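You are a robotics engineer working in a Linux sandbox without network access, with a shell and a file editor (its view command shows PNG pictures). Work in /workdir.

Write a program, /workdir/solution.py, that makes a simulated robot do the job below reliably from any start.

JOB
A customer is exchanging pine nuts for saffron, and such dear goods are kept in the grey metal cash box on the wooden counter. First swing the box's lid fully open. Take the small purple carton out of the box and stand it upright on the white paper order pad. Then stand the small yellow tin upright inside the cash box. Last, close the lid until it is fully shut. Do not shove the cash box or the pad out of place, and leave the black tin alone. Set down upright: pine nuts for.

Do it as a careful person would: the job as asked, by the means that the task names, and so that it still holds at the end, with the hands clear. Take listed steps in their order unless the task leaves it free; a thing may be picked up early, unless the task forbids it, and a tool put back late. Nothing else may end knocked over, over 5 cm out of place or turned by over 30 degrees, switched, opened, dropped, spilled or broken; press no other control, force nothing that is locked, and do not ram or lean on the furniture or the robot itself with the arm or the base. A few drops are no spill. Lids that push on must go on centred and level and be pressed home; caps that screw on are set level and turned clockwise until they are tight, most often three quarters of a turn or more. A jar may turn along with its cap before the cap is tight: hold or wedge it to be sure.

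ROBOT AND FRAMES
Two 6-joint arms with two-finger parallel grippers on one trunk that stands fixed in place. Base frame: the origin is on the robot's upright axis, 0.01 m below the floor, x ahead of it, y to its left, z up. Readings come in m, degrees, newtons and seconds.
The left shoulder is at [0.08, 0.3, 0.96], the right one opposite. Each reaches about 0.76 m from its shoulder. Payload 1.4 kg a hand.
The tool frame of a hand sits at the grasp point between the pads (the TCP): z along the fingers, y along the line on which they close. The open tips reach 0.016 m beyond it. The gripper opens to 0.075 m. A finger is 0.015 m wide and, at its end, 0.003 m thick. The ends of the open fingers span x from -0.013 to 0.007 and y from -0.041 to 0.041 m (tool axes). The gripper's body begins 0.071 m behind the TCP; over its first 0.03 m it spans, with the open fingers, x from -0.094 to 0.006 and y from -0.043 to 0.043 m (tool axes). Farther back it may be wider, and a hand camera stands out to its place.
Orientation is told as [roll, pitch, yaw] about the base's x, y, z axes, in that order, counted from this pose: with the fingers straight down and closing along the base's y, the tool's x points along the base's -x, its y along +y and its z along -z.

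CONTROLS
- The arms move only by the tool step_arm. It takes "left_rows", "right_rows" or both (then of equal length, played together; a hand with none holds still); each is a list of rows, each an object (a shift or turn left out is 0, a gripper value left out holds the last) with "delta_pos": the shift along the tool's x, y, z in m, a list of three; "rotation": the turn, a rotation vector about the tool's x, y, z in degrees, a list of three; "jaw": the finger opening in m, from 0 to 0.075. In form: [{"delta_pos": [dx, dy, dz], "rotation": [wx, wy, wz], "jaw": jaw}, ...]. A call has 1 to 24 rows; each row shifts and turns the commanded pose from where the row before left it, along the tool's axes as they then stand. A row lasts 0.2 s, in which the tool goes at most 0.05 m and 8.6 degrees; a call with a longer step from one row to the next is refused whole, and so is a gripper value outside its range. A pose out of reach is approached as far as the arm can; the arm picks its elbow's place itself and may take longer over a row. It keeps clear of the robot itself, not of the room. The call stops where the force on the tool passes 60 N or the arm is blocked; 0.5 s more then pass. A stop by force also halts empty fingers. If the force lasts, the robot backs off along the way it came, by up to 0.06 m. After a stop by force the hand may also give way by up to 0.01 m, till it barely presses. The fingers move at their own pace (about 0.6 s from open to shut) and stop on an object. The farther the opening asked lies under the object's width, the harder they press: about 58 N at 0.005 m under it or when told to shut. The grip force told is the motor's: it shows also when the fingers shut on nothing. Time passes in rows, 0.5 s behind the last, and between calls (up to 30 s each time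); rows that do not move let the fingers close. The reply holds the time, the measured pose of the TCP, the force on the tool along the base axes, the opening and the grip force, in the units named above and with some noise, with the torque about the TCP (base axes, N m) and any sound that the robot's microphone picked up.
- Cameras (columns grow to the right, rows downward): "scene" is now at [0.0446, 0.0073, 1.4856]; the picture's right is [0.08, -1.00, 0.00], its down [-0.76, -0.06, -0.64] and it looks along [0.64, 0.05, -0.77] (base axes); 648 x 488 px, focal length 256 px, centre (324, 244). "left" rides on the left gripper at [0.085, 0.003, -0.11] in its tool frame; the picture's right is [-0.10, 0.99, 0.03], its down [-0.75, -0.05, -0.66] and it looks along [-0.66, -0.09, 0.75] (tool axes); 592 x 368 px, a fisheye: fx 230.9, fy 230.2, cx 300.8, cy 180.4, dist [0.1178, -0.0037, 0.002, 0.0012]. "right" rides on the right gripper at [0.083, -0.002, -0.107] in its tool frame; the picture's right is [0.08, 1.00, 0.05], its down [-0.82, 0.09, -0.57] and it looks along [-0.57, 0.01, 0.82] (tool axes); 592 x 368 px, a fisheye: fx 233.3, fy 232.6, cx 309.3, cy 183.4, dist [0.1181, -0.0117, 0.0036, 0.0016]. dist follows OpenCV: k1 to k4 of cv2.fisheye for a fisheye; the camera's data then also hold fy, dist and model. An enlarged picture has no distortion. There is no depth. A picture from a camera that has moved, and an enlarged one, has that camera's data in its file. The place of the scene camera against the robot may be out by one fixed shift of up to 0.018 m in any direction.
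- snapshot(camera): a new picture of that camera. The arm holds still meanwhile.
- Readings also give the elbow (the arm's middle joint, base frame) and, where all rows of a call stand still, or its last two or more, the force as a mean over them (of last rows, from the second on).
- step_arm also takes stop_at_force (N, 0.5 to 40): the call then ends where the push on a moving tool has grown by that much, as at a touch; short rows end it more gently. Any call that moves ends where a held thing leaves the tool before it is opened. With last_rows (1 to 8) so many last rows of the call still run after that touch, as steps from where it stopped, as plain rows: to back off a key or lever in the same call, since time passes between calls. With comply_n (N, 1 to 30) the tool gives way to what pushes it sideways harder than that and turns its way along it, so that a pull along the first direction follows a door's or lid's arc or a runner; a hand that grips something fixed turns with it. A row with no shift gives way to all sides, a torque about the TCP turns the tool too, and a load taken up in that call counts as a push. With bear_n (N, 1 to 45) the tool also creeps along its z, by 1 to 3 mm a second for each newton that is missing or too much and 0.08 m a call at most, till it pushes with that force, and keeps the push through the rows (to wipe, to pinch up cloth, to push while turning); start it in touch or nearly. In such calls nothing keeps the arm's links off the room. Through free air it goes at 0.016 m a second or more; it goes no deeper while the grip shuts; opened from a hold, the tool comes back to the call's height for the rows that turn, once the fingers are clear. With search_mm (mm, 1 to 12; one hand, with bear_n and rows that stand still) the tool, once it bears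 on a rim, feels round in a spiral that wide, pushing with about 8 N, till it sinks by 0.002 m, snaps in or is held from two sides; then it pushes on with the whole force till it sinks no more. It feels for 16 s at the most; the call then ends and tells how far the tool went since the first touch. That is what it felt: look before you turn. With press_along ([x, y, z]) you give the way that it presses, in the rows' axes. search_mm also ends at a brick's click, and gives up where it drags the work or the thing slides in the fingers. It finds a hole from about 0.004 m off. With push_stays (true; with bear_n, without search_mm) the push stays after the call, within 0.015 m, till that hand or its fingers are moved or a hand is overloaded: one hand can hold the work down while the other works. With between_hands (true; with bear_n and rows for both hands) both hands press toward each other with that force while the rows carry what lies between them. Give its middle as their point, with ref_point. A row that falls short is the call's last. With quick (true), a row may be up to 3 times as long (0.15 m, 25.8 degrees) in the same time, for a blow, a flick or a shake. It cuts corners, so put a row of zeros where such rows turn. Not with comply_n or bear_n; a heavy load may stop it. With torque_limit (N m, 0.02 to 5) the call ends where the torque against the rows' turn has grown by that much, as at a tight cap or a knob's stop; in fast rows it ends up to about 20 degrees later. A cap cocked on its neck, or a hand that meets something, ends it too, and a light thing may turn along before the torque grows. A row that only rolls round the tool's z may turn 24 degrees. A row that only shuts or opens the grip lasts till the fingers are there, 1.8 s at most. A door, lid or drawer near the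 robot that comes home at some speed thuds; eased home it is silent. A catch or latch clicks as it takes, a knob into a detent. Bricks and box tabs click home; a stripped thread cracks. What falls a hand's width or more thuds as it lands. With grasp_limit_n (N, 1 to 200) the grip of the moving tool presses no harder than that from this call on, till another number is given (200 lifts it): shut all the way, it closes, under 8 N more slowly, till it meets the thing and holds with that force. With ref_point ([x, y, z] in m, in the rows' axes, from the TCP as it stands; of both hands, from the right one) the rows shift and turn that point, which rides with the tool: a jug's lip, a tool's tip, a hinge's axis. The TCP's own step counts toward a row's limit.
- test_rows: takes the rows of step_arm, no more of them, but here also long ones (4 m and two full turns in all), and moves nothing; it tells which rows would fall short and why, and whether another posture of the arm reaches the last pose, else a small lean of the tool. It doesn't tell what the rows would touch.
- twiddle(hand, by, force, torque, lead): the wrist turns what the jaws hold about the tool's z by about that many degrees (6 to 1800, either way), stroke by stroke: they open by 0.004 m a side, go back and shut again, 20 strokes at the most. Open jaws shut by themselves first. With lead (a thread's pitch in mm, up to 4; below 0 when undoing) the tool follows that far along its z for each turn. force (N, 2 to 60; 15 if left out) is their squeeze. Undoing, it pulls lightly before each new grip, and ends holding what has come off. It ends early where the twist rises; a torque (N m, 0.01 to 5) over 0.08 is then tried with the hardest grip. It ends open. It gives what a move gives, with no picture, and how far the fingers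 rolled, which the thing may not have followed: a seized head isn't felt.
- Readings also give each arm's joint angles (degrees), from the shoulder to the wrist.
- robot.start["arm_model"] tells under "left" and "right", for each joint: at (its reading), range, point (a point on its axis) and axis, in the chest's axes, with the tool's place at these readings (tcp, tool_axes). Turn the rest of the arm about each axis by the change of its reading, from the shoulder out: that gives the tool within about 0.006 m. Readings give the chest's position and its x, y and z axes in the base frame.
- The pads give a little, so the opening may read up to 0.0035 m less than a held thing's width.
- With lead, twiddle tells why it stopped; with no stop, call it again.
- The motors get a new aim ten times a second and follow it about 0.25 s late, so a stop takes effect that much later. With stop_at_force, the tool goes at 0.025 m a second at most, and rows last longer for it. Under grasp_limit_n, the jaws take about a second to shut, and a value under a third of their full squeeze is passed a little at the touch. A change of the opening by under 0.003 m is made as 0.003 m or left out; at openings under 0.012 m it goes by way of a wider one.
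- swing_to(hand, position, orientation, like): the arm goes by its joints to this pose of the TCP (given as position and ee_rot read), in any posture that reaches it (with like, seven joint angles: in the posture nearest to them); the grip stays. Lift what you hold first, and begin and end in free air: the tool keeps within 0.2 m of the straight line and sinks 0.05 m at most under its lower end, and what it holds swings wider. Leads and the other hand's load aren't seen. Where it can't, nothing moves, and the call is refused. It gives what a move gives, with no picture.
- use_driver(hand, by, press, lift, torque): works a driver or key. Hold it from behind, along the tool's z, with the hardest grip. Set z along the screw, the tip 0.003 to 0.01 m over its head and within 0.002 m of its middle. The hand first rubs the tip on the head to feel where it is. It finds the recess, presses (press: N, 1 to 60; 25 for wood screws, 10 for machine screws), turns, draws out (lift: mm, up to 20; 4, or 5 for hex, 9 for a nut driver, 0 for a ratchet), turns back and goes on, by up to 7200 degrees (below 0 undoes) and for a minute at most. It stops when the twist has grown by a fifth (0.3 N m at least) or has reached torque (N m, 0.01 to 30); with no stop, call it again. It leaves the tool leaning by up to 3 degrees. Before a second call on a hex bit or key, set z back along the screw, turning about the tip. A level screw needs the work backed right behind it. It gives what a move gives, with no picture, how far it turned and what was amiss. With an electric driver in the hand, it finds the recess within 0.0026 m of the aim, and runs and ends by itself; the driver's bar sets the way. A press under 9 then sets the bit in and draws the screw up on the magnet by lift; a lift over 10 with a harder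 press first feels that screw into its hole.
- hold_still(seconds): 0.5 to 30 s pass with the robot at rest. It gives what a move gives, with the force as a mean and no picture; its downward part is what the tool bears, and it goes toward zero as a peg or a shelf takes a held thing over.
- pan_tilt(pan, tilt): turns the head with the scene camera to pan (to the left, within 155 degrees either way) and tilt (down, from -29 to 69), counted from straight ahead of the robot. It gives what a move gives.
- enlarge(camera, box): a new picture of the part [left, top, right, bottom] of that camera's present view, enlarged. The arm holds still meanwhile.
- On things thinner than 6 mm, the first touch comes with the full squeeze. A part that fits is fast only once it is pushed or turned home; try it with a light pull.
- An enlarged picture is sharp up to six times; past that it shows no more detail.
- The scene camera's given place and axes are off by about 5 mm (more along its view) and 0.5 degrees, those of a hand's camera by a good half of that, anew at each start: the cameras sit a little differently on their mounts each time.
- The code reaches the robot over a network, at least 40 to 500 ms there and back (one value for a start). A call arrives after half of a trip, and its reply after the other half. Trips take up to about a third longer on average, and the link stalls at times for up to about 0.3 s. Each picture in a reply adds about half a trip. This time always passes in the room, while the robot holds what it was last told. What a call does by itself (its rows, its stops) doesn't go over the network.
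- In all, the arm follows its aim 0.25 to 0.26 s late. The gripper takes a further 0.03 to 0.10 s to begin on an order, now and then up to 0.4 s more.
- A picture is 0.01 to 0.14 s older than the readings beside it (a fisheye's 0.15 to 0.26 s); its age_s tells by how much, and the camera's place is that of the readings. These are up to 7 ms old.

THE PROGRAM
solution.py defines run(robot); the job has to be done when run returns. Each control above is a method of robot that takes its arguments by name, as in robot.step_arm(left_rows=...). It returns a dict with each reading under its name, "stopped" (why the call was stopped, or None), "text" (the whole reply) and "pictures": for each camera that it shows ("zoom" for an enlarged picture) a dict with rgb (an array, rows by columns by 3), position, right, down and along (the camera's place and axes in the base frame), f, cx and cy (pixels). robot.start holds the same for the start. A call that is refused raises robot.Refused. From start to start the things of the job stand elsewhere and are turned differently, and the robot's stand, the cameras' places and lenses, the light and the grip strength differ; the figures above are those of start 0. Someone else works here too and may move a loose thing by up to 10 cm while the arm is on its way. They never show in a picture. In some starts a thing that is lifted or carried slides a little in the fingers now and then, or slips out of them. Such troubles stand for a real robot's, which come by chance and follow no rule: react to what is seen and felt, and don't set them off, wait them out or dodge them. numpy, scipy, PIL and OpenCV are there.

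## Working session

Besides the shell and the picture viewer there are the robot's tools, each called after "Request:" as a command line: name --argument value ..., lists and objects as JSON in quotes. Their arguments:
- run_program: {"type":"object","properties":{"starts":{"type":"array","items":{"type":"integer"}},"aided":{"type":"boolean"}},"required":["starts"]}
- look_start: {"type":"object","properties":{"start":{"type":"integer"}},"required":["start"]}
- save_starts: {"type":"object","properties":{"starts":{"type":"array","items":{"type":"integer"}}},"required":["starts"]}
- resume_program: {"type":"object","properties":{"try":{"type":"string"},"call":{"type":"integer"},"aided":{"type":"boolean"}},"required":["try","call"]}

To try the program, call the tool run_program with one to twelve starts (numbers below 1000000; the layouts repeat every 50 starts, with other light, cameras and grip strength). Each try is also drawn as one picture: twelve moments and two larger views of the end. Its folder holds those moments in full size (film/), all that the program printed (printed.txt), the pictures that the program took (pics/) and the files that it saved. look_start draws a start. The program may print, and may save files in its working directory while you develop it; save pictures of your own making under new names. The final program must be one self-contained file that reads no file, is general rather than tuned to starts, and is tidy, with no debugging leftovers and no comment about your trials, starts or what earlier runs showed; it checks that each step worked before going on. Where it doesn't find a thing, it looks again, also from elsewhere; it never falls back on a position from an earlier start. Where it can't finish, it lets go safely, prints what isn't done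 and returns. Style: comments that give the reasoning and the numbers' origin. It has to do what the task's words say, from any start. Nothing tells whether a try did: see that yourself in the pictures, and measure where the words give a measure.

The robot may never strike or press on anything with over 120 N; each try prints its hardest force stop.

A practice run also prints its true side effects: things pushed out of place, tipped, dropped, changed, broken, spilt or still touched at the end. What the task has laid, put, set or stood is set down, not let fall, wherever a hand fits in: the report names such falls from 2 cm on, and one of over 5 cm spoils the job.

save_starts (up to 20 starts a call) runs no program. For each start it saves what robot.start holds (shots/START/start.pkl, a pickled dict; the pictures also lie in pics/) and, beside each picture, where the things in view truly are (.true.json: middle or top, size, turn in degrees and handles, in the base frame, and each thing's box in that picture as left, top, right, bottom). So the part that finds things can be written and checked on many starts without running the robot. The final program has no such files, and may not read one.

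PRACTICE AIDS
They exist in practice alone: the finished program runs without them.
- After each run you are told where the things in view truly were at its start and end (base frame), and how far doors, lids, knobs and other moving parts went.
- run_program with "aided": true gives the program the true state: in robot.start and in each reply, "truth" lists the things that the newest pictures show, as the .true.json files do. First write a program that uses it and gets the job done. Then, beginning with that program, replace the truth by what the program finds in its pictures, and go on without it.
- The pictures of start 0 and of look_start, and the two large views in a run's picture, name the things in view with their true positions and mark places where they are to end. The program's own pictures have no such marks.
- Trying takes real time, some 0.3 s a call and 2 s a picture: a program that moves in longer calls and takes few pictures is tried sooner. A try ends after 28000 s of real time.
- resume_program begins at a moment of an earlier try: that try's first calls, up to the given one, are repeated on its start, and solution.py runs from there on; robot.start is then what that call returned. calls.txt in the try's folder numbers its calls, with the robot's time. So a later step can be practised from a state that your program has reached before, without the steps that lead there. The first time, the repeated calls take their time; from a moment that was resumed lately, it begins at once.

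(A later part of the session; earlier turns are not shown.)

```bash
cd /workdir && mkdir -p dev && cat > dev/tab.py <<'E'
import json,pickle,glob,numpy as np
for s in range(50):
    T={}
    try:
        for c in ['left','right','scene']:
            for t in json.load(open(f'shots/{s}/pics/000_{c}.true.json'))['things']: T[t['name']]=t
    except Exception as e: continue
    d=pickle.load(open(f'shots/{s}/start.pkl','rb'))
    def f(n):
        t=T.get(n)
        if not t: return '-'
        return f"{t['centre']} {t.get('size')} {t.get('yaw')} t{t.get('tilt')}"
    l=T['cash box lid']
    print(s,'box',f('cash box'),'lid',l['centre'][2],l['handles'],l['pivot'],l['now'],l['shut_open'])
    print('    cart',f('saffron carton'),'| pad',f('order pad'))
    print('    tin',f('pine nut tin'),'| pep',f('pepper tin'), [n for n in T if not any(k in n for k in ['cash','tin','pad','carton'])])
    print('    L',d['left_position'],'R',d['right_position'],d['head pan, tilt'])
E
python3 dev/tab.py
```

```text
0 box [0.511, 0.063, 0.937] [0.254, 0.171, 0.054] -98.0 t0 lid 0.988 [[0.423, 0.075, 0.971]] [0.597, 0.05, 0.965] -0.0 [0.0, 105.0]
    cart [0.491, 0.065, 0.944] [0.066, 0.035, 0.06] 82.0 t0 | pad [0.626, -0.152, 0.914] [0.127, 0.09, 0.008] 174.0 t0
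    tin [0.506, -0.137, 0.939] [0.045, 0.045, 0.058] -167.0 t0 | pep [0.435, -0.318, 0.939] [0.045, 0.045, 0.058] 79.0 t0 []
    L [0.3971, 0.3026, 0.8862] R [0.307, -0.3027, 0.8843] [4.6, 50.0]
1 box [0.53, 0.048, 0.924] [0.263, 0.177, 0.056] -84.0 t0 lid 0.977 [[0.439, 0.038, 0.96]] [0.62, 0.057, 0.954] -0.0 [0.0, 105.0]
    cart [0.509, 0.046, 0.929] [0.063, 0.033, 0.057] 96.0 t0 | pad [0.62, -0.232, 0.901] [0.127, 0.09, 0.008] -168.0 t0
    tin [0.396, -0.221, 0.926] [0.045, 0.045, 0.059] 134.0 t0 | pep [0.419, -0.331, 0.926] [0.045, 0.045, 0.059] 69.0 t0 []
    L [0.3977, 0.3008, 0.8857] R [0.2933, -0.3755, 0.8843] [-5.9, 41.5]
2 box [0.605, 0.167, 0.934] [0.265, 0.178, 0.056] -102.0 t0 lid 0.987 [[0.515, 0.187, 0.97]] [0.694, 0.147, 0.964] -0.0 [0.0, 105.0]
    cart [0.584, 0.171, 0.941] [0.066, 0.035, 0.06] 78.0 t0 | pad [0.576, -0.146, 0.91] [0.127, 0.09, 0.008] 11.0 t0
    tin [0.411, -0.099, 0.936] [0.045, 0.045, 0.059] 180.0 t0 | pep [0.43, -0.199, 0.936] [0.045, 0.045, 0.059] 132.0 t0 []
    L [0.3056, 0.2999, 0.8841] R [0.3064, -0.3005, 0.8842] [5.5, 38.1]
3 box [0.507, 0.123, 0.921] [0.24, 0.161, 0.051] -89.0 t0 lid 0.969 [[0.423, 0.121, 0.953]] [0.589, 0.124, 0.948] -0.0 [0.0, 105.0]
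    cart [0.488, 0.122, 0.928] [0.064, 0.034, 0.059] 91.0 t0 | pad [0.597, -0.168, 0.899] [0.127, 0.09, 0.008] -45.0 t0
    tin [0.432, -0.118, 0.924] [0.045, 0.045, 0.058] 15.0 t0 | pep [0.387, -0.269, 0.924] [0.045, 0.045, 0.058] 87.0 t0 []
    L [0.302, 0.2978, 0.8913] R [0.2915, -0.3766, 0.8842] [7.6, 52.3]
4 box [0.656, 0.168, 0.938] [0.264, 0.177, 0.056] -90.0 t0 lid 0.99 [[0.564, 0.168, 0.973]] [0.747, 0.168, 0.967] -0.0 [0.0, 105.0]
    cart [0.635, 0.168, 0.944] [0.067, 0.035, 0.061] 90.0 t0 | pad [0.662, -0.06, 0.914] [0.127, 0.09, 0.008] -57.0 t0
    tin [0.493, -0.117, 0.939] [0.046, 0.046, 0.059] 6.0 t0 | pep [0.489, -0.195, 0.939] [0.046, 0.046, 0.059] 89.0 t0 []
    L [0.3974, 0.2995, 0.8851] R [0.3061, -0.2985, 0.8842] [-4.3, 37.9]
5 box [0.455, 0.085, 0.918] [0.252, 0.169, 0.053] -76.0 t0 lid 0.968 [[0.37, 0.064, 0.952]] [0.539, 0.105, 0.946] -0.0 [0.0, 105.0]
    cart [0.435, 0.08, 0.926] [0.068, 0.036, 0.062] 104.0 t0 | pad [0.583, -0.133, 0.895] [0.127, 0.09, 0.008] 142.0 t0
    tin [0.368, -0.167, 0.922] [0.047, 0.047, 0.061] 52.0 t0 | pep [0.363, -0.312, 0.922] [0.047, 0.047, 0.061] 44.0 t0 []
    L [0.3058, 0.3029, 1.0329] R [0.2349, -0.4604, 1.0341] [15.1, 57.3]
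6 box [0.507, 0.047, 0.934] [0.245, 0.165, 0.052] -69.0 t0 lid 0.983 [[0.428, 0.017, 0.968]] [0.586, 0.077, 0.962] -0.0 [0.0, 105.0]
    cart [0.489, 0.04, 0.942] [0.066, 0.035, 0.06] 111.0 t0 | pad [0.561, -0.221, 0.912] [0.127, 0.09, 0.008] 72.0 t0
    tin [0.398, -0.216, 0.937] [0.045, 0.045, 0.058] 122.0 t0 | pep [0.39, -0.327, 0.937] [0.045, 0.045, 0.058] 130.0 t0 []
    L [0.306, 0.3026, 1.0329] R [0.2383, -0.4608, 1.034] [6.5, 46.0]
7 box [0.584, 0.03, 0.917] [0.237, 0.159, 0.05] -85.0 t0 lid 0.965 [[0.501, 0.023, 0.95]] [0.665, 0.037, 0.944] -0.0 [0.0, 105.0]
    cart [0.565, 0.028, 0.926] [0.065, 0.034, 0.059] 95.0 t0 | pad [0.631, -0.208, 0.896] [0.127, 0.09, 0.008] 97.0 t0
    tin [0.529, -0.283, 0.921] [0.045, 0.045, 0.058] -80.0 t0 | pep [0.439, -0.346, 0.921] [0.045, 0.045, 0.058] 68.0 t0 []
    L [0.3962, 0.301, 0.8849] R [0.308, -0.298, 0.8846] [-1.0, 46.9]
8 box [0.541, 0.046, 0.933] [0.263, 0.177, 0.056] -81.0 t0 lid 0.985 [[0.451, 0.032, 0.968]] [0.631, 0.06, 0.962] -0.0 [0.0, 105.0]
    cart [0.52, 0.043, 0.938] [0.063, 0.034, 0.058] 99.0 t0 | pad [0.562, -0.25, 0.909] [0.127, 0.09, 0.008] 101.0 t0
    tin [0.47, -0.231, 0.934] [0.045, 0.045, 0.058] -113.0 t0 | pep [0.371, -0.344, 0.934] [0.045, 0.045, 0.058] 78.0 t0 []
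    L [0.3064, 0.3026, 1.0332] R [0.2374, -0.4605, 1.0339] [-12.8, 38.6]
9 box [0.571, -0.012, 0.934] [0.266, 0.178, 0.056] -102.0 t0 lid 0.987 [[0.481, 0.006, 0.97]] [0.661, -0.031, 0.964] -0.0 [0.0, 105.0]
    cart [0.55, -0.008, 0.94] [0.067, 0.035, 0.061] 78.0 t0 | pad [0.604, -0.312, 0.91] [0.127, 0.09, 0.008] -43.0 t0
    tin [0.379, -0.145, 0.936] [0.046, 0.046, 0.06] -16.0 t0 | pep [0.388, -0.39, 0.936] [0.046, 0.046, 0.06] 93.0 t0 []
    L [0.3979, 0.3007, 0.8853] R [0.3004, -0.2456, 0.884] [2.3, 39.4]
10 box [0.553, 0.043, 0.924] [0.265, 0.178, 0.056] -100.0 t0 lid 0.977 [[0.463, 0.06, 0.96]] [0.643, 0.027, 0.954] -0.0 [0.0, 105.0]
    cart [0.533, 0.047, 0.931] [0.068, 0.036, 0.062] 80.0 t0 | pad [0.553, -0.229, 0.9] [0.127, 0.09, 0.008] 89.0 t0
    tin [0.4, -0.175, 0.925] [0.045, 0.045, 0.058] 51.0 t0 | pep [0.39, -0.324, 0.925] [0.045, 0.045, 0.058] 107.0 t0 []
    L [0.3114, 0.2999, 1.0336] R [0.2379, -0.4615, 1.034] [-9.5, 40.3]
11 box [0.624, 0.177, 0.931] [0.258, 0.173, 0.055] -97.0 t0 lid 0.982 [[0.535, 0.187, 0.966]] [0.712, 0.167, 0.96] -0.0 [0.0, 105.0]
    cart [0.603, 0.179, 0.937] [0.065, 0.034, 0.059] 83.0 t0 | pad [0.663, -0.184, 0.908] [0.127, 0.09, 0.008] -173.0 t0
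    tin [0.568, -0.043, 0.933] [0.045, 0.045, 0.058] 41.0 t0 | pep [0.515, -0.209, 0.933] [0.045, 0.045, 0.058] 91.0 t0 []
    L [0.398, 0.2998, 0.8935] R [0.3999, -0.3027, 0.8873] [-3.1, 39.2]
12 box [0.564, -0.017, 0.927] [0.24, 0.161, 0.051] -98.0 t0 lid 0.975 [[0.482, -0.004, 0.96]] [0.646, -0.029, 0.954] -0.0 [0.0, 105.0]
    cart [0.545, -0.014, 0.936] [0.067, 0.036, 0.062] 82.0 t0 | pad [0.547, -0.308, 0.906] [0.127, 0.09, 0.008] 96.0 t0
    tin [0.412, -0.235, 0.931] [0.045, 0.045, 0.058] 105.0 t0 | pep [0.395, -0.377, 0.931] [0.045, 0.045, 0.058] 99.0 t0 []
    L [0.306, 0.3008, 1.0327] R [0.2375, -0.4619, 1.0341] [-18.2, 46.4]
13 box [0.55, 0.097, 0.93] [0.246, 0.165, 0.052] -73.0 t0 lid 0.979 [[0.468, 0.071, 0.963]] [0.631, 0.122, 0.957] -0.0 [0.0, 105.0]
    cart [0.531, 0.091, 0.939] [0.068, 0.036, 0.062] 107.0 t0 | pad [0.582, -0.228, 0.908] [0.127, 0.09, 0.008] 36.0 t0
    tin [0.425, -0.197, 0.934] [0.046, 0.046, 0.06] -165.0 t0 | pep [0.444, -0.285, 0.934] [0.046, 0.046, 0.06] 131.0 t0 []
    L [0.3977, 0.2998, 0.8855] R [0.3065, -0.3005, 0.8843] [12.5, 45.7]
14 box [0.558, -0.036, 0.926] [0.267, 0.179, 0.057] -85.0 t0 lid 0.979 [[0.465, -0.044, 0.962]] [0.649, -0.028, 0.956] -0.0 [0.0, 105.0]
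    cart [0.536, -0.038, 0.931] [0.063, 0.033, 0.057] 95.0 t0 | pad [0.632, -0.275, 0.902] [0.127, 0.09, 0.008] 98.0 t0
    tin [0.487, -0.267, 0.928] [0.047, 0.047, 0.061] -156.0 t0 | pep [0.393, -0.384, 0.928] [0.047, 0.047, 0.061] 119.0 t0 []
    L [0.397, 0.3009, 0.8846] R [0.2994, -0.2461, 0.884] [-8.0, 40.5]
15 box [0.492, 0.125, 0.927] [0.249, 0.167, 0.053] -91.0 t0 lid 0.976 [[0.406, 0.126, 0.96]] [0.578, 0.124, 0.954] -0.0 [0.0, 105.0]
    cart [0.472, 0.125, 0.934] [0.065, 0.035, 0.06] 89.0 t0 | pad [0.599, -0.167, 0.904] [0.127, 0.09, 0.008] -144.0 t0
    tin [0.432, -0.126, 0.931] [0.048, 0.048, 0.062] -48.0 t0 | pep [0.408, -0.267, 0.931] [0.048, 0.048, 0.062] 105.0 t0 []
    L [0.3073, 0.3026, 0.8847] R [0.2932, -0.3756, 0.8841] [1.7, 44.8]
16 box [0.55, -0.016, 0.931] [0.248, 0.167, 0.053] -97.0 t0 lid 0.98 [[0.464, -0.005, 0.965]] [0.634, -0.026, 0.959] -0.0 [0.0, 105.0]
    cart [0.53, -0.013, 0.938] [0.065, 0.034, 0.059] 83.0 t0 | pad [0.636, -0.28, 0.909] [0.127, 0.09, 0.008] -109.0 t0
    tin [0.487, -0.195, 0.933] [0.044, 0.044, 0.057] -74.0 t0 | pep [0.411, -0.385, 0.933] [0.044, 0.044, 0.057] 100.0 t0 []
    L [0.3999, 0.2976, 0.8858] R [0.3048, -0.3015, 0.8854] [5.0, 49.6]
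17 box [0.6, 0.074, 0.924] [0.258, 0.174, 0.055] -90.0 t0 lid 0.976 [[0.51, 0.074, 0.959]] [0.688, 0.074, 0.953] -0.0 [0.0, 105.0]
    cart [0.579, 0.074, 0.931] [0.066, 0.035, 0.06] 90.0 t0 | pad [0.65, -0.253, 0.901] [0.127, 0.09, 0.008] 60.0 t0
    tin [0.532, -0.221, 0.926] [0.046, 0.046, 0.059] 5.0 t0 | pep [0.407, -0.305, 0.926] [0.046, 0.046, 0.059] 47.0 t0 []
    L [0.3057, 0.2999, 1.033] R [0.2361, -0.4587, 1.034] [-6.5, 32.1]
18 box [0.585, 0.092, 0.932] [0.24, 0.162, 0.051] -90.0 t0 lid 0.98 [[0.502, 0.091, 0.965]] [0.668, 0.092, 0.959] -0.0 [0.0, 105.0]
    cart [0.566, 0.092, 0.941] [0.067, 0.036, 0.061] 90.0 t0 | pad [0.651, -0.196, 0.911] [0.127, 0.09, 0.008] 125.0 t0
    tin [0.413, -0.135, 0.937] [0.047, 0.047, 0.06] 121.0 t0 | pep [0.443, -0.31, 0.937] [0.047, 0.047, 0.06] 81.0 t0 []
    L [0.3982, 0.297, 0.8855] R [0.3062, -0.3003, 0.8844] [-7.4, 44.3]
19 box [0.566, 0.117, 0.931] [0.238, 0.16, 0.05] -76.0 t0 lid 0.979 [[0.486, 0.097, 0.964]] [0.645, 0.137, 0.958] -0.0 [0.0, 105.0]
    cart [0.547, 0.113, 0.941] [0.068, 0.036, 0.062] 104.0 t0 | pad [0.553, -0.156, 0.91] [0.127, 0.09, 0.008] 161.0 t0
    tin [0.42, 0.05, 0.936] [0.046, 0.046, 0.06] -53.0 t0 | pep [0.412, -0.254, 0.936] [0.046, 0.046, 0.06] 83.0 t0 []
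    L [0.3045, 0.2981, 0.8844] R [0.2926, -0.3759, 0.8843] [-5.5, 50.9]
20 box [0.579, 0.018, 0.937] [0.264, 0.177, 0.056] -88.0 t0 lid 0.99 [[0.488, 0.015, 0.973]] [0.67, 0.021, 0.966] -0.0 [0.0, 105.0]
    cart [0.558, 0.018, 0.943] [0.065, 0.034, 0.059] 92.0 t0 | pad [0.638, -0.256, 0.913] [0.127, 0.09, 0.008] -67.0 t0
    tin [0.402, -0.238, 0.938] [0.044, 0.044, 0.057] 101.0 t0 | pep [0.411, -0.355, 0.938] [0.044, 0.044, 0.057] 65.0 t0 []
    L [0.3059, 0.2973, 1.0327] R [0.235, -0.4612, 1.0339] [-19.4, 38.9]
21 box [0.599, 0.096, 0.918] [0.246, 0.165, 0.052] -89.0 t0 lid 0.967 [[0.514, 0.095, 0.951]] [0.684, 0.097, 0.945] -0.0 [0.0, 105.0]
    cart [0.579, 0.096, 0.926] [0.067, 0.036, 0.061] 91.0 t0 | pad [0.656, -0.136, 0.896] [0.127, 0.09, 0.008] -22.0 t0
    tin [0.464, 0.016, 0.921] [0.045, 0.045, 0.059] 107.0 t0 | pep [0.467, -0.293, 0.921] [0.045, 0.045, 0.059] 41.0 t0 []
    L [0.3972, 0.3031, 0.885] R [0.3055, -0.3005, 0.8845] [4.3, 39.3]
22 box [0.565, 0.092, 0.923] [0.233, 0.157, 0.049] -79.0 t0 lid 0.969 [[0.486, 0.077, 0.955]] [0.644, 0.108, 0.949] -0.0 [0.0, 105.0]
    cart [0.547, 0.089, 0.933] [0.068, 0.036, 0.062] 101.0 t0 | pad [0.657, -0.248, 0.902] [0.127, 0.09, 0.008] -132.0 t0
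    tin [0.437, -0.071, 0.927] [0.045, 0.045, 0.058] 42.0 t0 | pep [0.459, -0.312, 0.927] [0.045, 0.045, 0.058] 49.0 t0 []
    L [0.3991, 0.2972, 0.8853] R [0.3062, -0.3004, 0.8843] [-13.8, 52.6]
23 box [0.559, -0.031, 0.919] [0.254, 0.171, 0.054] -94.0 t0 lid 0.97 [[0.47, -0.026, 0.954]] [0.646, -0.037, 0.948] -0.0 [0.0, 105.0]
    cart [0.538, -0.03, 0.926] [0.065, 0.034, 0.059] 86.0 t0 | pad [0.598, -0.269, 0.896] [0.127, 0.09, 0.008] 47.0 t0
    tin [0.403, -0.152, 0.923] [0.048, 0.048, 0.062] 101.0 t0 | pep [0.401, -0.416, 0.923] [0.048, 0.048, 0.062] 60.0 t0 []
    L [0.3978, 0.298, 0.8862] R [0.3067, -0.3022, 0.8844] [-0.2, 44.6]
24 box [0.536, 0.072, 0.926] [0.232, 0.156, 0.049] -92.0 t0 lid 0.972 [[0.456, 0.074, 0.957]] [0.616, 0.07, 0.952] -0.0 [0.0, 105.0]
    cart [0.518, 0.072, 0.936] [0.068, 0.036, 0.062] 88.0 t0 | pad [0.601, -0.264, 0.905] [0.127, 0.09, 0.008] -19.0 t0
    tin [0.498, -0.098, 0.931] [0.046, 0.046, 0.059] 112.0 t0 | pep [0.394, -0.291, 0.931] [0.046, 0.046, 0.059] 144.0 t0 []
    L [0.3968, 0.2982, 0.8844] R [0.2909, -0.3771, 0.8842] [-14.5, 53.0]
25 box [0.563, 0.026, 0.918] [0.244, 0.164, 0.052] -84.0 t0 lid 0.967 [[0.479, 0.017, 0.952]] [0.647, 0.035, 0.946] -0.0 [0.0, 105.0]
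    cart [0.544, 0.024, 0.925] [0.063, 0.033, 0.057] 96.0 t0 | pad [0.568, -0.233, 0.897] [0.127, 0.09, 0.008] -38.0 t0
    tin [0.433, -0.224, 0.922] [0.046, 0.046, 0.059] -81.0 t0 | pep [0.405, -0.352, 0.922] [0.046, 0.046, 0.059] 116.0 t0 []
    L [0.3991, 0.3005, 0.885] R [0.2984, -0.2445, 0.8841] [-9.5, 36.9]
26 box [0.582, 0.146, 0.915] [0.238, 0.16, 0.05] -92.0 t0 lid 0.963 [[0.5, 0.15, 0.948]] [0.664, 0.143, 0.942] -0.0 [0.0, 105.0]
    cart [0.563, 0.147, 0.924] [0.066, 0.035, 0.06] 88.0 t0 | pad [0.715, -0.14, 0.894] [0.127, 0.09, 0.008] -93.0 t0
    tin [0.464, -0.125, 0.921] [0.048, 0.048, 0.062] -171.0 t0 | pep [0.484, -0.253, 0.921] [0.048, 0.048, 0.062] 128.0 t0 []
    L [0.3979, 0.2991, 0.8851] R [0.3047, -0.3003, 0.8841] [-4.8, 49.5]
27 box - lid 0.98 [[0.431, -0.09, 0.965]] [0.591, -0.078, 0.959] -0.0 [0.0, 105.0]
    cart - | pad [0.573, -0.356, 0.913] [0.127, 0.09, 0.008] -16.0 t0
    tin [0.367, -0.18, 0.937] [0.045, 0.045, 0.058] 105.0 t0 | pep [0.34, -0.464, 0.937] [0.045, 0.045, 0.058] 81.0 t0 []
    L [0.305, 0.3024, 1.0329] R [0.2384, -0.4623, 1.0346] [-2.5, 54.9]
28 box [0.559, 0.035, 0.927] [0.248, 0.167, 0.053] -84.0 t0 lid 0.976 [[0.473, 0.027, 0.96]] [0.644, 0.044, 0.954] -0.0 [0.0, 105.0]
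    cart [0.539, 0.033, 0.933] [0.063, 0.033, 0.058] 96.0 t0 | pad [0.576, -0.222, 0.904] [0.127, 0.09, 0.008] 34.0 t0
    tin [0.429, -0.102, 0.931] [0.048, 0.048, 0.062] 152.0 t0 | pep [0.403, -0.337, 0.931] [0.048, 0.048, 0.062] 131.0 t0 []
    L [0.3977, 0.2973, 0.8852] R [0.2995, -0.2439, 0.8841] [-13.9, 46.9]
29 box [0.664, 0.101, 0.929] [0.266, 0.179, 0.056] -82.0 t0 lid 0.983 [[0.572, 0.087, 0.966]] [0.754, 0.114, 0.959] -0.0 [0.0, 105.0]
    cart [0.642, 0.097, 0.934] [0.063, 0.033, 0.058] 98.0 t0 | pad [0.701, -0.21, 0.905] [0.127, 0.09, 0.008] 107.0 t0
    tin [0.512, 0.019, 0.932] [0.047, 0.047, 0.061] 47.0 t0 | pep [0.493, -0.274, 0.932] [0.047, 0.047, 0.061] 136.0 t0 []
    L [0.3979, 0.303, 0.8856] R [0.306, -0.3025, 0.8846] [11.2, 38.1]
30 box [0.544, 0.126, 0.925] [0.235, 0.158, 0.05] -111.0 t0 lid 0.972 [[0.468, 0.155, 0.957]] [0.619, 0.098, 0.951] -0.0 [0.0, 105.0]
    cart [0.526, 0.133, 0.933] [0.064, 0.034, 0.058] 69.0 t0 | pad [0.659, -0.1, 0.904] [0.127, 0.09, 0.008] 99.0 t0
    tin [0.464, -0.083, 0.93] [0.046, 0.046, 0.06] -166.0 t0 | pep [0.398, -0.256, 0.93] [0.046, 0.046, 0.06] 103.0 t0 []
    L [0.3023, 0.3003, 0.8896] R [0.293, -0.377, 0.8841] [5.9, 51.7]
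31 box [0.579, 0.085, 0.936] [0.249, 0.167, 0.053] -103.0 t0 lid 0.986 [[0.494, 0.104, 0.97]] [0.662, 0.066, 0.964] -0.0 [0.0, 105.0]
    cart [0.559, 0.089, 0.943] [0.063, 0.034, 0.058] 77.0 t0 | pad [0.662, -0.177, 0.914] [0.127, 0.09, 0.008] -167.0 t0
    tin [0.484, -0.185, 0.94] [0.047, 0.047, 0.061] -163.0 t0 | pep [0.458, -0.296, 0.94] [0.047, 0.047, 0.061] 63.0 t0 []
    L [0.3971, 0.2971, 0.8855] R [0.3061, -0.3003, 0.8845] [-12.8, 34.5]
32 box [0.581, 0.015, 0.922] [0.262, 0.176, 0.055] -108.0 t0 lid 0.974 [[0.494, 0.043, 0.957]] [0.667, -0.012, 0.951] -0.0 [0.0, 105.0]
    cart [0.561, 0.022, 0.927] [0.064, 0.034, 0.058] 72.0 t0 | pad [0.59, -0.301, 0.898] [0.127, 0.09, 0.008] 13.0 t0
    tin [0.439, -0.144, 0.925] [0.048, 0.048, 0.062] 106.0 t0 | pep [0.406, -0.359, 0.925] [0.048, 0.048, 0.062] 51.0 t0 []
    L [0.3964, 0.3032, 0.8851] R [0.299, -0.2446, 0.8843] [1.0, 43.2]
33 box [0.558, 0.042, 0.932] [0.238, 0.16, 0.05] -69.0 t0 lid 0.98 [[0.481, 0.013, 0.964]] [0.635, 0.071, 0.959] -0.0 [0.0, 105.0]
    cart [0.54, 0.035, 0.939] [0.063, 0.033, 0.057] 111.0 t0 | pad [0.538, -0.194, 0.911] [0.127, 0.09, 0.008] 179.0 t0
    tin [0.401, -0.117, 0.936] [0.045, 0.045, 0.058] -50.0 t0 | pep [0.399, -0.345, 0.936] [0.045, 0.045, 0.058] 101.0 t0 []
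    L [0.3972, 0.3006, 0.8846] R [0.2989, -0.244, 0.884] [0.7, 53.2]
34 box [0.536, -0.001, 0.928] [0.263, 0.177, 0.056] -82.0 t0 lid 0.98 [[0.446, -0.014, 0.963]] [0.626, 0.011, 0.957] -0.0 [0.0, 105.0]
    cart [0.516, -0.004, 0.934] [0.067, 0.035, 0.061] 98.0 t0 | pad [0.634, -0.204, 0.904] [0.127, 0.09, 0.008] -11.0 t0
    tin [0.489, -0.273, 0.931] [0.048, 0.048, 0.062] -114.0 t0 | pep [0.416, -0.392, 0.931] [0.048, 0.048, 0.062] 123.0 t0 []
    L [0.3973, 0.2974, 0.8861] R [0.307, -0.3002, 0.8847] [-0.1, 34.5]
35 box [0.515, 0.048, 0.918] [0.243, 0.164, 0.052] -91.0 t0 lid 0.967 [[0.43, 0.051, 0.951]] [0.599, 0.046, 0.945] -0.0 [0.0, 105.0]
    cart [0.495, 0.049, 0.927] [0.068, 0.036, 0.062] 89.0 t0 | pad [0.527, -0.241, 0.896] [0.127, 0.09, 0.008] 106.0 t0
    tin [0.352, -0.164, 0.923] [0.047, 0.047, 0.061] 141.0 t0 | pep [0.361, -0.332, 0.923] [0.047, 0.047, 0.061] 61.0 t0 []
    L [0.3057, 0.2995, 1.0333] R [0.2392, -0.4624, 1.0346] [-17.7, 51.2]
36 box [0.566, 0.105, 0.929] [0.24, 0.161, 0.051] -92.0 t0 lid 0.977 [[0.482, 0.108, 0.962]] [0.648, 0.103, 0.956] -0.0 [0.0, 105.0]
    cart [0.546, 0.106, 0.936] [0.063, 0.033, 0.057] 88.0 t0 | pad [0.596, -0.187, 0.908] [0.127, 0.09, 0.008] -38.0 t0
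    tin [0.406, -0.086, 0.933] [0.046, 0.046, 0.06] 110.0 t0 | pep [0.425, -0.28, 0.933] [0.046, 0.046, 0.06] 42.0 t0 []
    L [0.3937, 0.2989, 0.888] R [0.302, -0.2454, 0.8851] [-2.4, 44.3]
37 box [0.494, 0.058, 0.928] [0.239, 0.161, 0.051] -81.0 t0 lid 0.976 [[0.412, 0.046, 0.961]] [0.576, 0.071, 0.955] -0.0 [0.0, 105.0]
    cart [0.475, 0.056, 0.937] [0.068, 0.036, 0.062] 99.0 t0 | pad [0.502, -0.255, 0.907] [0.127, 0.09, 0.008] 163.0 t0
    tin [0.482, -0.158, 0.932] [0.045, 0.045, 0.058] -129.0 t0 | pep [0.365, -0.341, 0.932] [0.045, 0.045, 0.058] 38.0 t0 []
    L [0.3053, 0.3023, 1.0328] R [0.2349, -0.4611, 1.0341] [-8.3, 55.1]
38 box [0.523, 0.0, 0.925] [0.259, 0.174, 0.055] -75.0 t0 lid 0.977 [[0.436, -0.023, 0.961]] [0.61, 0.023, 0.954] -0.0 [0.0, 105.0]
    cart [0.503, -0.005, 0.931] [0.064, 0.034, 0.058] 105.0 t0 | pad [0.541, -0.261, 0.902] [0.127, 0.09, 0.008] -10.0 t0
    tin [0.387, -0.135, 0.927] [0.046, 0.046, 0.059] 49.0 t0 | pep [0.374, -0.371, 0.927] [0.046, 0.046, 0.059] 126.0 t0 []
    L [0.3063, 0.2976, 1.0332] R [0.2362, -0.463, 1.0346] [1.0, 50.8]
39 box [0.534, 0.014, 0.925] [0.241, 0.162, 0.051] -83.0 t0 lid 0.973 [[0.45, 0.004, 0.958]] [0.616, 0.025, 0.952] -0.0 [0.0, 105.0]
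    cart - | pad [0.619, -0.273, 0.904] [0.127, 0.09, 0.008] 1.0 t0
    tin [0.41, -0.168, 0.929] [0.045, 0.045, 0.058] -73.0 t0 | pep [0.395, -0.368, 0.929] [0.045, 0.045, 0.058] 114.0 t0 []
    L [0.3055, 0.2983, 1.0323] R [0.2375, -0.4642, 1.0345] [-14.8, 40.6]
40 box [0.533, 0.061, 0.927] [0.262, 0.176, 0.056] -103.0 t0 lid 0.979 [[0.444, 0.081, 0.963]] [0.621, 0.041, 0.956] -0.0 [0.0, 105.0]
    cart [0.513, 0.066, 0.933] [0.065, 0.034, 0.059] 77.0 t0 | pad [0.603, -0.158, 0.903] [0.127, 0.09, 0.008] -164.0 t0
    tin [0.446, -0.163, 0.93] [0.048, 0.048, 0.061] -20.0 t0 | pep [0.41, -0.317, 0.93] [0.048, 0.048, 0.061] 58.0 t0 []
    L [0.3053, 0.3021, 1.0326] R [0.2372, -0.461, 1.0341] [1.3, 39.4]
41 box [0.501, -0.002, 0.934] [0.232, 0.156, 0.049] -104.0 t0 lid 0.981 [[0.423, 0.018, 0.966]] [0.578, -0.022, 0.96] -0.0 [0.0, 105.0]
    cart [0.483, 0.002, 0.943] [0.065, 0.035, 0.06] 76.0 t0 | pad [0.614, -0.2, 0.914] [0.127, 0.09, 0.008] 1.0 t0
    tin [0.448, -0.195, 0.938] [0.045, 0.045, 0.058] -76.0 t0 | pep [0.403, -0.407, 0.938] [0.045, 0.045, 0.058] 63.0 t0 []
    L [0.3962, 0.3016, 0.8871] R [0.297, -0.2445, 0.8849] [-3.2, 45.6]
42 box [0.555, 0.127, 0.925] [0.238, 0.16, 0.05] -86.0 t0 lid 0.972 [[0.472, 0.122, 0.957]] [0.636, 0.132, 0.952] -0.0 [0.0, 105.0]
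    cart [0.536, 0.125, 0.932] [0.063, 0.033, 0.057] 94.0 t0 | pad [0.624, -0.215, 0.904] [0.127, 0.09, 0.008] -156.0 t0
    tin [0.54, -0.054, 0.929] [0.046, 0.046, 0.06] 110.0 t0 | pep [0.463, -0.265, 0.929] [0.046, 0.046, 0.06] 50.0 t0 []
    L [0.3067, 0.2982, 0.8849] R [0.3025, -0.2991, 0.8846] [8.3, 51.7]
43 box [0.615, -0.045, 0.917] [0.24, 0.161, 0.051] -84.0 t0 lid 0.965 [[0.532, -0.054, 0.95]] [0.697, -0.036, 0.944] -0.0 [0.0, 105.0]
    cart [0.596, -0.047, 0.926] [0.066, 0.035, 0.06] 96.0 t0 | pad [0.648, -0.286, 0.896] [0.127, 0.09, 0.008] -84.0 t0
    tin [0.559, -0.246, 0.922] [0.047, 0.047, 0.061] -139.0 t0 | pep [0.46, -0.422, 0.922] [0.047, 0.047, 0.061] 79.0 t0 []
    L [0.3964, 0.3031, 0.8845] R [0.3075, -0.298, 0.8846] [-10.4, 50.6]
44 box [0.653, 0.171, 0.928] [0.244, 0.164, 0.052] -96.0 t0 lid 0.976 [[0.569, 0.18, 0.961]] [0.736, 0.161, 0.955] -0.0 [0.0, 105.0]
    cart [0.634, 0.173, 0.936] [0.067, 0.035, 0.061] 84.0 t0 | pad [0.686, -0.078, 0.906] [0.127, 0.09, 0.008] 120.0 t0
    tin [0.5, 0.076, 0.931] [0.045, 0.045, 0.058] -36.0 t0 | pep [0.519, -0.223, 0.931] [0.045, 0.045, 0.058] 110.0 t0 []
    L [0.4, 0.3, 0.8881] R [0.3939, -0.2971, 0.8844] [1.0, 43.6]
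45 box [0.551, 0.006, 0.93] [0.262, 0.176, 0.055] -110.0 t0 lid 0.982 [[0.466, 0.037, 0.965]] [0.636, -0.024, 0.959] -0.0 [0.0, 105.0]
    cart - | pad [0.58, -0.246, 0.906] [0.127, 0.09, 0.008] -18.0 t0
    tin [0.399, -0.129, 0.931] [0.046, 0.046, 0.059] -72.0 t0 | pep [0.387, -0.353, 0.931] [0.046, 0.046, 0.059] 53.0 t0 []
    L [0.3055, 0.2988, 1.0329] R [0.2346, -0.4607, 1.0338] [-11.2, 51.5]
46 box [0.594, 0.067, 0.918] [0.26, 0.174, 0.055] -93.0 t0 lid 0.97 [[0.504, 0.072, 0.953]] [0.683, 0.062, 0.947] -0.0 [0.0, 105.0]
    cart [0.573, 0.068, 0.925] [0.067, 0.036, 0.061] 87.0 t0 | pad [0.697, -0.18, 0.894] [0.127, 0.09, 0.008] -88.0 t0
    tin [0.575, -0.101, 0.921] [0.047, 0.047, 0.061] 111.0 t0 | pep [0.465, -0.316, 0.921] [0.047, 0.047, 0.061] 132.0 t0 []
    L [0.3989, 0.2996, 0.8848] R [0.3061, -0.3005, 0.8845] [13.5, 49.2]
47 box [0.59, 0.12, 0.916] [0.232, 0.156, 0.049] -113.0 t0 lid 0.962 [[0.516, 0.151, 0.947]] [0.664, 0.089, 0.942] -0.0 [0.0, 105.0]
    cart - | pad [0.553, -0.09, 0.895] [0.127, 0.09, 0.008] -88.0 t0
    tin [0.418, 0.072, 0.921] [0.047, 0.047, 0.061] -85.0 t0 | pep [0.412, -0.253, 0.921] [0.047, 0.047, 0.061] 43.0 t0 ['card terminal clear key', 'card terminal 7 key', 'card terminal 0 key', 'card terminal 4 key', 'card terminal 8 key']
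    L [0.3054, 0.3016, 1.0314] R [0.2365, -0.4629, 1.0345] [6.9, 46.0]
48 box [0.524, 0.03, 0.919] [0.24, 0.161, 0.051] -91.0 t0 lid 0.967 [[0.441, 0.031, 0.952]] [0.607, 0.029, 0.946] -0.0 [0.0, 105.0]
    cart - | pad [0.584, -0.255, 0.898] [0.127, 0.09, 0.008] 5.0 t0
    tin [0.367, -0.216, 0.923] [0.046, 0.046, 0.059] -85.0 t0 | pep [0.393, -0.357, 0.923] [0.046, 0.046, 0.059] 76.0 t0 []
    L [0.3069, 0.3023, 1.0328] R [0.2379, -0.4605, 1.0342] [8.1, 49.4]
49 box [0.547, 0.024, 0.925] [0.251, 0.169, 0.053] -78.0 t0 lid 0.975 [[0.461, 0.005, 0.959]] [0.631, 0.041, 0.953] -0.0 [0.0, 105.0]
    cart [0.527, 0.019, 0.931] [0.064, 0.034, 0.058] 102.0 t0 | pad [0.603, -0.219, 0.902] [0.127, 0.09, 0.008] 108.0 t0
    tin [0.44, -0.198, 0.929] [0.048, 0.048, 0.062] 127.0 t0 | pep [0.426, -0.356, 0.929] [0.048, 0.048, 0.062] 84.0 t0 []
    L [0.3973, 0.297, 0.885] R [0.299, -0.2445, 0.8844] [-7.8, 41.7]
```

```bash
cd /workdir && cat > solution.py <<'E'
import numpy as np
def run(robot):
    s=robot.start
    print([m for m in dir(robot) if not m.startswith('_')])
    T={t['name']:t for t in s['truth']} if isinstance(s['truth'],list) else s['truth']
    print(type(s['truth']), s['truth'])
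    r=robot.pan_tilt(pan=0,tilt=48)
    print(r.keys(), r['text'])
    p=r['pictures']['scene']
    def px(P):
        d=np.array(P)-p['position']; z=d@p['along']
        return p['cx']+p['f']*(d@p['right'])/z, p['cy']+p['f']*(d@p['down'])/z
    for n,h in (('cash box lid',70),('order pad',50),('pine nut tin',40)):
        u,v=px(T[n]['centre'])
        z=robot.enlarge(camera='scene',box=[int(u-h),int(v-h*.75),int(u+h),int(v+h*.75)])
        print(z['text']); q=z['pictures']['zoom']; print({a:(b if a!='rgb' else b.shape) for a,b in q.items()})
E
```

```text
(no output)
```

Request:
run_program --starts '[0,47]' --aided true

```text
start 0: the program crashed; ended at 1 s after 1 calls; force stops 0; side effects: none; picture: runs/005_start0/film.png
truly, at the start (base frame, m): cash box lid middle [0.509, 0.063, 0.988], turned to -0.0 degrees (shut 0.0, open 105.0); saffron carton middle [0.491, 0.065, 0.944], turned 82.0 degrees; order pad middle [0.626, -0.152, 0.914], turned 174.0 degrees; pine nut tin middle [0.506, -0.137, 0.939], turned -167.0 degrees; pepper tin middle [0.435, -0.318, 0.939], turned 79.0 degrees; cash box middle [0.511, 0.063, 0.937], turned -98.0 degrees; cash register void key middle [0.656, -0.343, 1.078], slid to -0.0 (shut 0.0, open 0.004); cash register drawer release key middle [0.662, -0.395, 1.078], slid to -0.0 (shut 0.0, open 0.004); cash register drawer middle [0.683, -0.491, 0.944], slid to 0.0 (shut 0.0, open 0.24); cash register bag key middle [0.706, -0.337, 1.078], slid to -0.0 (shut 0.0, open 0.004)
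truly, at the end (base frame, m): cash box lid middle [0.509, 0.063, 0.988], turned to -0.0 degrees (shut 0.0, open 105.0); saffron carton middle [0.491, 0.065, 0.944], turned 82.0 degrees; order pad middle [0.626, -0.152, 0.914], turned 174.0 degrees; pine nut tin middle [0.506, -0.137, 0.939], turned -167.0 degrees; pepper tin middle [0.435, -0.318, 0.939], turned 79.0 degrees; cash box middle [0.511, 0.063, 0.937], turned -98.0 degrees; cash register void key middle [0.656, -0.343, 1.078], slid to -0.0 (shut 0.0, open 0.004); cash register drawer release key middle [0.662, -0.395, 1.078], slid to -0.0 (shut 0.0, open 0.004); cash register drawer middle [0.683, -0.491, 0.944], slid to 0.0 (shut 0.0, open 0.24); cash register bag key middle [0.706, -0.337, 1.078], slid to -0.0 (shut 0.0, open 0.004)
truly, parts that move: cash box lid turns from 0 (shut) to 105 (open) degrees: -0 at the start, -0 to -0 on the way, -0 at the end; cash register void key slides from 0 (shut) to 4 (open) mm: -0 at the start, -0 to -0 on the way, -0 at the end; cash register drawer release key slides from 0 (shut) to 4 (open) mm: -0 at the start, -0 to -0 on the way, -0 at the end; cash register drawer slides from 0 (shut) to 240 (open) mm: 0 at the start, 0 to 0 on the way, 0 at the end; cash register bag key slides from 0 (shut) to 4 (open) mm: -0 at the start, -0 to -0 on the way, -0 at the end
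re': [0.435, -0.318, 0.939], 'size': [0.045, 0.045, 0.058], 'yaw': 79.0, 'tilt': 0, 'foot_top_z': [0.91, 0.968]}, {'name': 'cash box', 'centre': [0.511, 0.063, 0.937], 'size': [0.254, 0.171, 0.054], 'yaw': -98.0, 'tilt': 0, 'foot_top_z': [0.91, 0.964]}, {'name': 'cash register void key', 'centre': [0.656, -0.343, 1.078], 'handles': [[0.656, -0.343, 1.082]], 'moves': 'slides', 'axis': [0.0, 0.0, -1.0], 'now': -0.0, 'shut_open': [0.0, 0.004]}, {'name': 'cash register drawer release key', 'centre': [0.662, -0.395, 1.078], 'handles': [[0.662, -0.395, 1.082]], 'moves': 'slides', 'axis': [0.0, 0.0, -1.0], 'now': -0.0, 'shut_open': [0.0, 0.004]}, {'name': 'cash register drawer', 'centre': [0.683, -0.491, 0.944], 'handles': [[0.562, -0.506, 0.998]], 'moves': 'slides', 'axis': [-0.99, -0.12, 0.0], 'now': 0.0, 'shut_open': [0.0, 0.24]}, {'name': 'cash register bag key', 'centre': [0.706, -0.337, 1.078], 'handles': [[0.706, -0.337, 1.082]], 'moves': 'slides', 'axis': [0.0, 0.0, -1.0], 'now': -0.0, 'shut_open': [0.0, 0.004]}]
dict_keys(['stopped', 'text', 't', 'left_position', 'left_ee_rot', 'left_ft_force', 'left_wrist_torque', 'left_width', 'left_finger_force', 'left_joint angles', 'left_elbow', 'right_position', 'right_ee_rot', 'right_ft_force', 'right_wrist_torque', 'right_width', 'right_finger_force', 'right_joint angles', 'right_elbow', 'chest position', 'chest axes', 'head pan, tilt', 'truth', 'pictures']) t: 1.1
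left_position: [0.3971, 0.3028, 0.8862]
left_ee_rot: [0.3, -0.2, 0.1]
left_ft_force: [-0.2, 0.3, -0.1]
left_wrist_torque: [-0.03, -0.01, 0.01]
left_width: 0.075
left_finger_force: 0.0
left_joint angles: [-0.3, 26.5, 0.0, 93.2, 60.1, 90.3, -0.2]
left_elbow: [0.198, 0.3009, 1.196]
right_position: [0.307, -0.3029, 0.8843]
right_ee_rot: [-0.5, -0.4, -0.1]
right_ft_force: [-0.1, -0.1, 0.1]
right_wrist_torque: [-0.03, 0.02, -0.01]
right_width: 0.075
right_finger_force: 0.1
right_joint angles: [-0.3, 7.9, 0.0, 118.3, 53.4, 90.5, -0.3]
right_elbow: [0.1161, -0.3001, 1.2212]
chest position: [0.0001, 0.0, 0.9599]
chest axes: [[1.0, 0.0, 0.0], [0.0, 1.0, 0.0], [0.0, 0.0, 1.0]]
head pan, tilt: [0.0, 48.0]
Traceback (most recent call last):
  File "solution.py", line 9, in run
    p=r['pictures']['scene']
      ~~~~~~~~~~~~~^^^^^^^^^
KeyError: 'scene'

start 47: the program crashed; ended at 1 s after 1 calls; force stops 0; side effects: none; picture: runs/005_start47/film.png
truly, at the start (base frame, m): cash box lid middle [0.588, 0.12, 0.962], turned to -0.0 degrees (shut 0.0, open 105.0); order pad middle [0.553, -0.09, 0.895], turned -88.0 degrees; pine nut tin middle [0.418, 0.072, 0.921], turned -85.0 degrees; pepper tin middle [0.412, -0.253, 0.921], turned 43.0 degrees; cash box middle [0.59, 0.12, 0.916], turned -113.0 degrees; cash register total key middle [0.604, -0.434, 1.059], slid to -0.0 (shut 0.0, open 0.004); card terminal clear key middle [0.441, -0.78, 0.944], slid to -0.0 (shut 0.0, open 0.004); cash register drawer middle [0.613, -0.428, 0.925], slid to 0.0 (shut 0.0, open 0.24); cash register drawer release key middle [0.614, -0.33, 1.059], slid to -0.0 (shut 0.0, open 0.004); card terminal 7 key middle [0.476, -0.784, 0.944], slid to -0.0 (shut 0.0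, open 0.004); card terminal 0 key middle [0.438, -0.814, 0.944], slid to -0.0 (shut 0.0, open 0.004); cash register parsley key middle [0.654, -0.438, 1.059], slid to -0.0 (shut 0.0, open 0.004); cash register void key middle [0.618, -0.278, 1.059], slid to -0.0 (shut 0.0, open 0.004); cash register chestnuts key middle [0.659, -0.386, 1.059], slid to -0.0 (shut 0.0, open 0.004); card terminal 4 key middle [0.511, -0.787, 0.944], slid to -0.0 (shut 0.0, open 0.004); card terminal 8 key middle [0.473, -0.817, 0.944], slid to -0.0 (shut 0.0, open 0.004)
truly, at the end (base frame, m): cash box lid middle [0.588, 0.12, 0.962], turned to -0.0 degrees (shut 0.0, open 105.0); order pad middle [0.553, -0.09, 0.895], turned -88.0 degrees; pine nut tin middle [0.418, 0.072, 0.921], turned -85.0 degrees; pepper tin middle [0.412, -0.253, 0.921], turned 43.0 degrees; cash box middle [0.59, 0.12, 0.916], turned -113.0 degrees; cash register total key middle [0.604, -0.434, 1.059], slid to -0.0 (shut 0.0, open 0.004); card terminal clear key middle [0.441, -0.78, 0.944], slid to -0.0 (shut 0.0, open 0.004); cash register drawer middle [0.613, -0.428, 0.925], slid to 0.0 (shut 0.0, open 0.24); cash register drawer release key middle [0.614, -0.33, 1.059], slid to -0.0 (shut 0.0, open 0.004); card terminal 7 key middle [0.476, -0.784, 0.944], slid to -0.0 (shut 0.0, open 0.004); card terminal 0 key middle [0.438, -0.814, 0.944], slid to -0.0 (shut 0.0, open 0.004); cash register parsley key middle [0.654, -0.438, 1.059], slid to -0.0 (shut 0.0, open 0.004); cash register void key middle [0.618, -0.278, 1.059], slid to -0.0 (shut 0.0, open 0.004); cash register chestnuts key middle [0.659, -0.386, 1.059], slid to -0.0 (shut 0.0, open 0.004); card terminal 4 key middle [0.511, -0.787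, 0.944], slid to -0.0 (shut 0.0, open 0.004); card terminal 8 key middle [0.473, -0.817, 0.944], slid to -0.0 (shut 0.0, open 0.004)
truly, parts that move: cash box lid turns from 0 (shut) to 105 (open) degrees: -0 at the start, -0 to -0 on the way, -0 at the end; cash register total key slides from 0 (shut) to 4 (open) mm: -0 at the start, -0 to -0 on the way, -0 at the end; card terminal clear key slides from 0 (shut) to 4 (open) mm: -0 at the start, -0 to -0 on the way, -0 at the end; cash register drawer slides from 0 (shut) to 240 (open) mm: 0 at the start, 0 to 0 on the way, 0 at the end; cash register drawer release key slides from 0 (shut) to 4 (open) mm: -0 at the start, -0 to -0 on the way, -0 at the end; card terminal 7 key slides from 0 (shut) to 4 (open) mm: -0 at the start, -0 to -0 on the way, -0 at the end; card terminal 0 key slides from 0 (shut) to 4 (open) mm: -0 at the start, -0 to -0 on the way, -0 at the end; cash register parsley key slides from 0 (shut) to 4 (open) mm: -0 at the start, -0 to -0 on the way, -0 at the end
'axis': [0.0, 0.0, -1.0], 'now': -0.0, 'shut_open': [0.0, 0.004]}, {'name': 'cash register parsley key', 'centre': [0.654, -0.438, 1.059], 'handles': [[0.654, -0.438, 1.063]], 'moves': 'slides', 'axis': [0.0, 0.0, -1.0], 'now': -0.0, 'shut_open': [0.0, 0.004]}, {'name': 'cash register void key', 'centre': [0.618, -0.278, 1.059], 'handles': [[0.618, -0.278, 1.063]], 'moves': 'slides', 'axis': [0.0, 0.0, -1.0], 'now': -0.0, 'shut_open': [0.0, 0.004]}, {'name': 'cash register chestnuts key', 'centre': [0.659, -0.386, 1.059], 'handles': [[0.659, -0.386, 1.063]], 'moves': 'slides', 'axis': [0.0, 0.0, -1.0], 'now': -0.0, 'shut_open': [0.0, 0.004]}, {'name': 'card terminal 4 key', 'centre': [0.511, -0.787, 0.944], 'handles': [[0.511, -0.787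, 0.948]], 'moves': 'slides', 'axis': [0.0, 0.0, -1.0], 'now': -0.0, 'shut_open': [0.0, 0.004]}, {'name': 'card terminal 8 key', 'centre': [0.473, -0.817, 0.944], 'handles': [[0.473, -0.817, 0.948]], 'moves': 'slides', 'axis': [0.0, 0.0, -1.0], 'now': -0.0, 'shut_open': [0.0, 0.004]}]
dict_keys(['stopped', 'text', 't', 'left_position', 'left_ee_rot', 'left_ft_force', 'left_wrist_torque', 'left_width', 'left_finger_force', 'left_joint angles', 'left_elbow', 'right_position', 'right_ee_rot', 'right_ft_force', 'right_wrist_torque', 'right_width', 'right_finger_force', 'right_joint angles', 'right_elbow', 'chest position', 'chest axes', 'head pan, tilt', 'truth', 'pictures']) t: 1.2
left_position: [0.3054, 0.3017, 1.0314]
left_ee_rot: [0.4, 0.0, -0.1]
left_ft_force: [-0.8, -0.7, -0.2]
left_wrist_torque: [0.01, 0.04, 0.02]
left_width: 0.075
left_finger_force: 0.1
left_joint angles: [-0.1, 4.8, 0.0, 87.8, 87.4, 90.4, -0.2]
left_elbow: [0.102, 0.2998, 1.223]
right_position: [0.2365, -0.4629, 1.0345]
right_ee_rot: [-0.5, 0.1, -0.2]
right_ft_force: [-0.4, 0.3, -0.3]
right_wrist_torque: [0.01, -0.01, -0.03]
right_width: 0.075
right_finger_force: 0.0
right_joint angles: [-36.2, 1.3, 0.0, 90.8, 87.6, 90.5, -36.0]
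right_elbow: [0.0811, -0.3149, 1.2239]
chest position: [-0.0001, -0.0, 0.9601]
chest axes: [[1.0, 0.0, 0.0], [0.0, 1.0, 0.0], [0.0, 0.0, 1.0]]
head pan, tilt: [0.0, 47.9]
Traceback (most recent call last):
  File "solution.py", line 9, in run
    p=r['pictures']['scene']
      ~~~~~~~~~~~~~^^^^^^^^^
KeyError: 'scene'
```

```bash
cd /workdir && cat > solution.py <<'E'
import numpy as np
def run(robot):
    s=robot.start
    T={t['name']:t for t in s['truth']}
    r=robot.pan_tilt(pan=0,tilt=48)
    r=robot.snapshot(camera='scene')
    p=r['pictures']['scene']
    def px(P):
        d=np.array(P)-p['position']; z=d@p['along']
        return p['cx']+p['f']*(d@p['right'])/z, p['cy']+p['f']*(d@p['down'])/z
    for n,h in (('cash box lid',70),('order pad',50),('pine nut tin',40)):
        u,v=px(T[n]['centre'])
        z=robot.enlarge(camera='scene',box=[int(u-h),int(v-h*.75),int(u+h),int(v+h*.75)])
        q=z['pictures']['zoom']; print({a:(b if a!='rgb' else b.shape) for a,b in q.items()})
    print(z['text']); 
E
```

```text
(no output)
```

Request:
run_program --starts '[0]' --aided true

```text
start 0: the program ran to its end; ended at 1 s after 5 calls; force stops 0; side effects: none; picture: runs/006_start0/film.png
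truly, at the start (base frame, m): cash box lid middle [0.509, 0.063, 0.988], turned to -0.0 degrees (shut 0.0, open 105.0); saffron carton middle [0.491, 0.065, 0.944], turned 82.0 degrees; order pad middle [0.626, -0.152, 0.914], turned 174.0 degrees; pine nut tin middle [0.506, -0.137, 0.939], turned -167.0 degrees; pepper tin middle [0.435, -0.318, 0.939], turned 79.0 degrees; cash box middle [0.511, 0.063, 0.937], turned -98.0 degrees; cash register void key middle [0.656, -0.343, 1.078], slid to -0.0 (shut 0.0, open 0.004); cash register drawer release key middle [0.662, -0.395, 1.078], slid to -0.0 (shut 0.0, open 0.004); cash register drawer middle [0.683, -0.491, 0.944], slid to 0.0 (shut 0.0, open 0.24); cash register bag key middle [0.706, -0.337, 1.078], slid to -0.0 (shut 0.0, open 0.004)
truly, at the end (base frame, m): cash box lid middle [0.509, 0.063, 0.988], turned to -0.0 degrees (shut 0.0, open 105.0); saffron carton middle [0.491, 0.065, 0.944], turned 82.0 degrees; order pad middle [0.626, -0.152, 0.914], turned 174.0 degrees; pine nut tin middle [0.506, -0.137, 0.939], turned -167.0 degrees; pepper tin middle [0.435, -0.318, 0.939], turned 79.0 degrees; cash box middle [0.511, 0.063, 0.937], turned -98.0 degrees; cash register void key middle [0.656, -0.343, 1.078], slid to -0.0 (shut 0.0, open 0.004); cash register drawer release key middle [0.662, -0.395, 1.078], slid to -0.0 (shut 0.0, open 0.004); cash register drawer middle [0.683, -0.491, 0.944], slid to 0.0 (shut 0.0, open 0.24); cash register bag key middle [0.706, -0.337, 1.078], slid to -0.0 (shut 0.0, open 0.004)
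truly, parts that move: cash box lid turns from 0 (shut) to 105 (open) degrees: -0 at the start, -0 to -0 on the way, -0 at the end; cash register void key slides from 0 (shut) to 4 (open) mm: -0 at the start, -0 to -0 on the way, -0 at the end; cash register drawer release key slides from 0 (shut) to 4 (open) mm: -0 at the start, -0 to -0 on the way, -0 at the end; cash register drawer slides from 0 (shut) to 240 (open) mm: 0 at the start, 0 to 0 on the way, 0 at the end; cash register bag key slides from 0 (shut) to 4 (open) mm: -0 at the start, -0 to -0 on the way, -0 at the end
{'position': array([ 0.0472, -0.    ,  1.4888]), 'right': array([-3.e-04, -1.e+00,  0.e+00]), 'down': array([-7.436e-01,  2.000e-04, -6.686e-01]), 'along': array([ 6.686e-01, -2.000e-04, -7.436e-01]), 'f': 1185.7, 'cx': 435.1, 'cy': 260.2, 'age_s': 0.045, 'rgb': (488, 648, 3)}
{'position': array([ 0.0472, -0.    ,  1.4888]), 'right': array([-3.e-04, -1.e+00,  0.e+00]), 'down': array([-7.436e-01,  2.000e-04, -6.686e-01]), 'along': array([ 6.686e-01, -2.000e-04, -7.436e-01]), 'f': 1660.0, 'cx': 19.4, 'cy': 344.4, 'age_s': 0.015, 'rgb': (488, 648, 3)}
{'position': array([ 0.0472, -0.    ,  1.4888]), 'right': array([-3.e-04, -1.e+00,  0.e+00]), 'down': array([-7.436e-01,  2.000e-04, -6.686e-01]), 'along': array([ 6.686e-01, -2.000e-04, -7.436e-01]), 'f': 2075.0, 'cx': -64.8, 'cy': 171.1, 'age_s': 0.038, 'rgb': (488, 648, 3)}
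8.10 times; it has an f, cx and cy of its own
```

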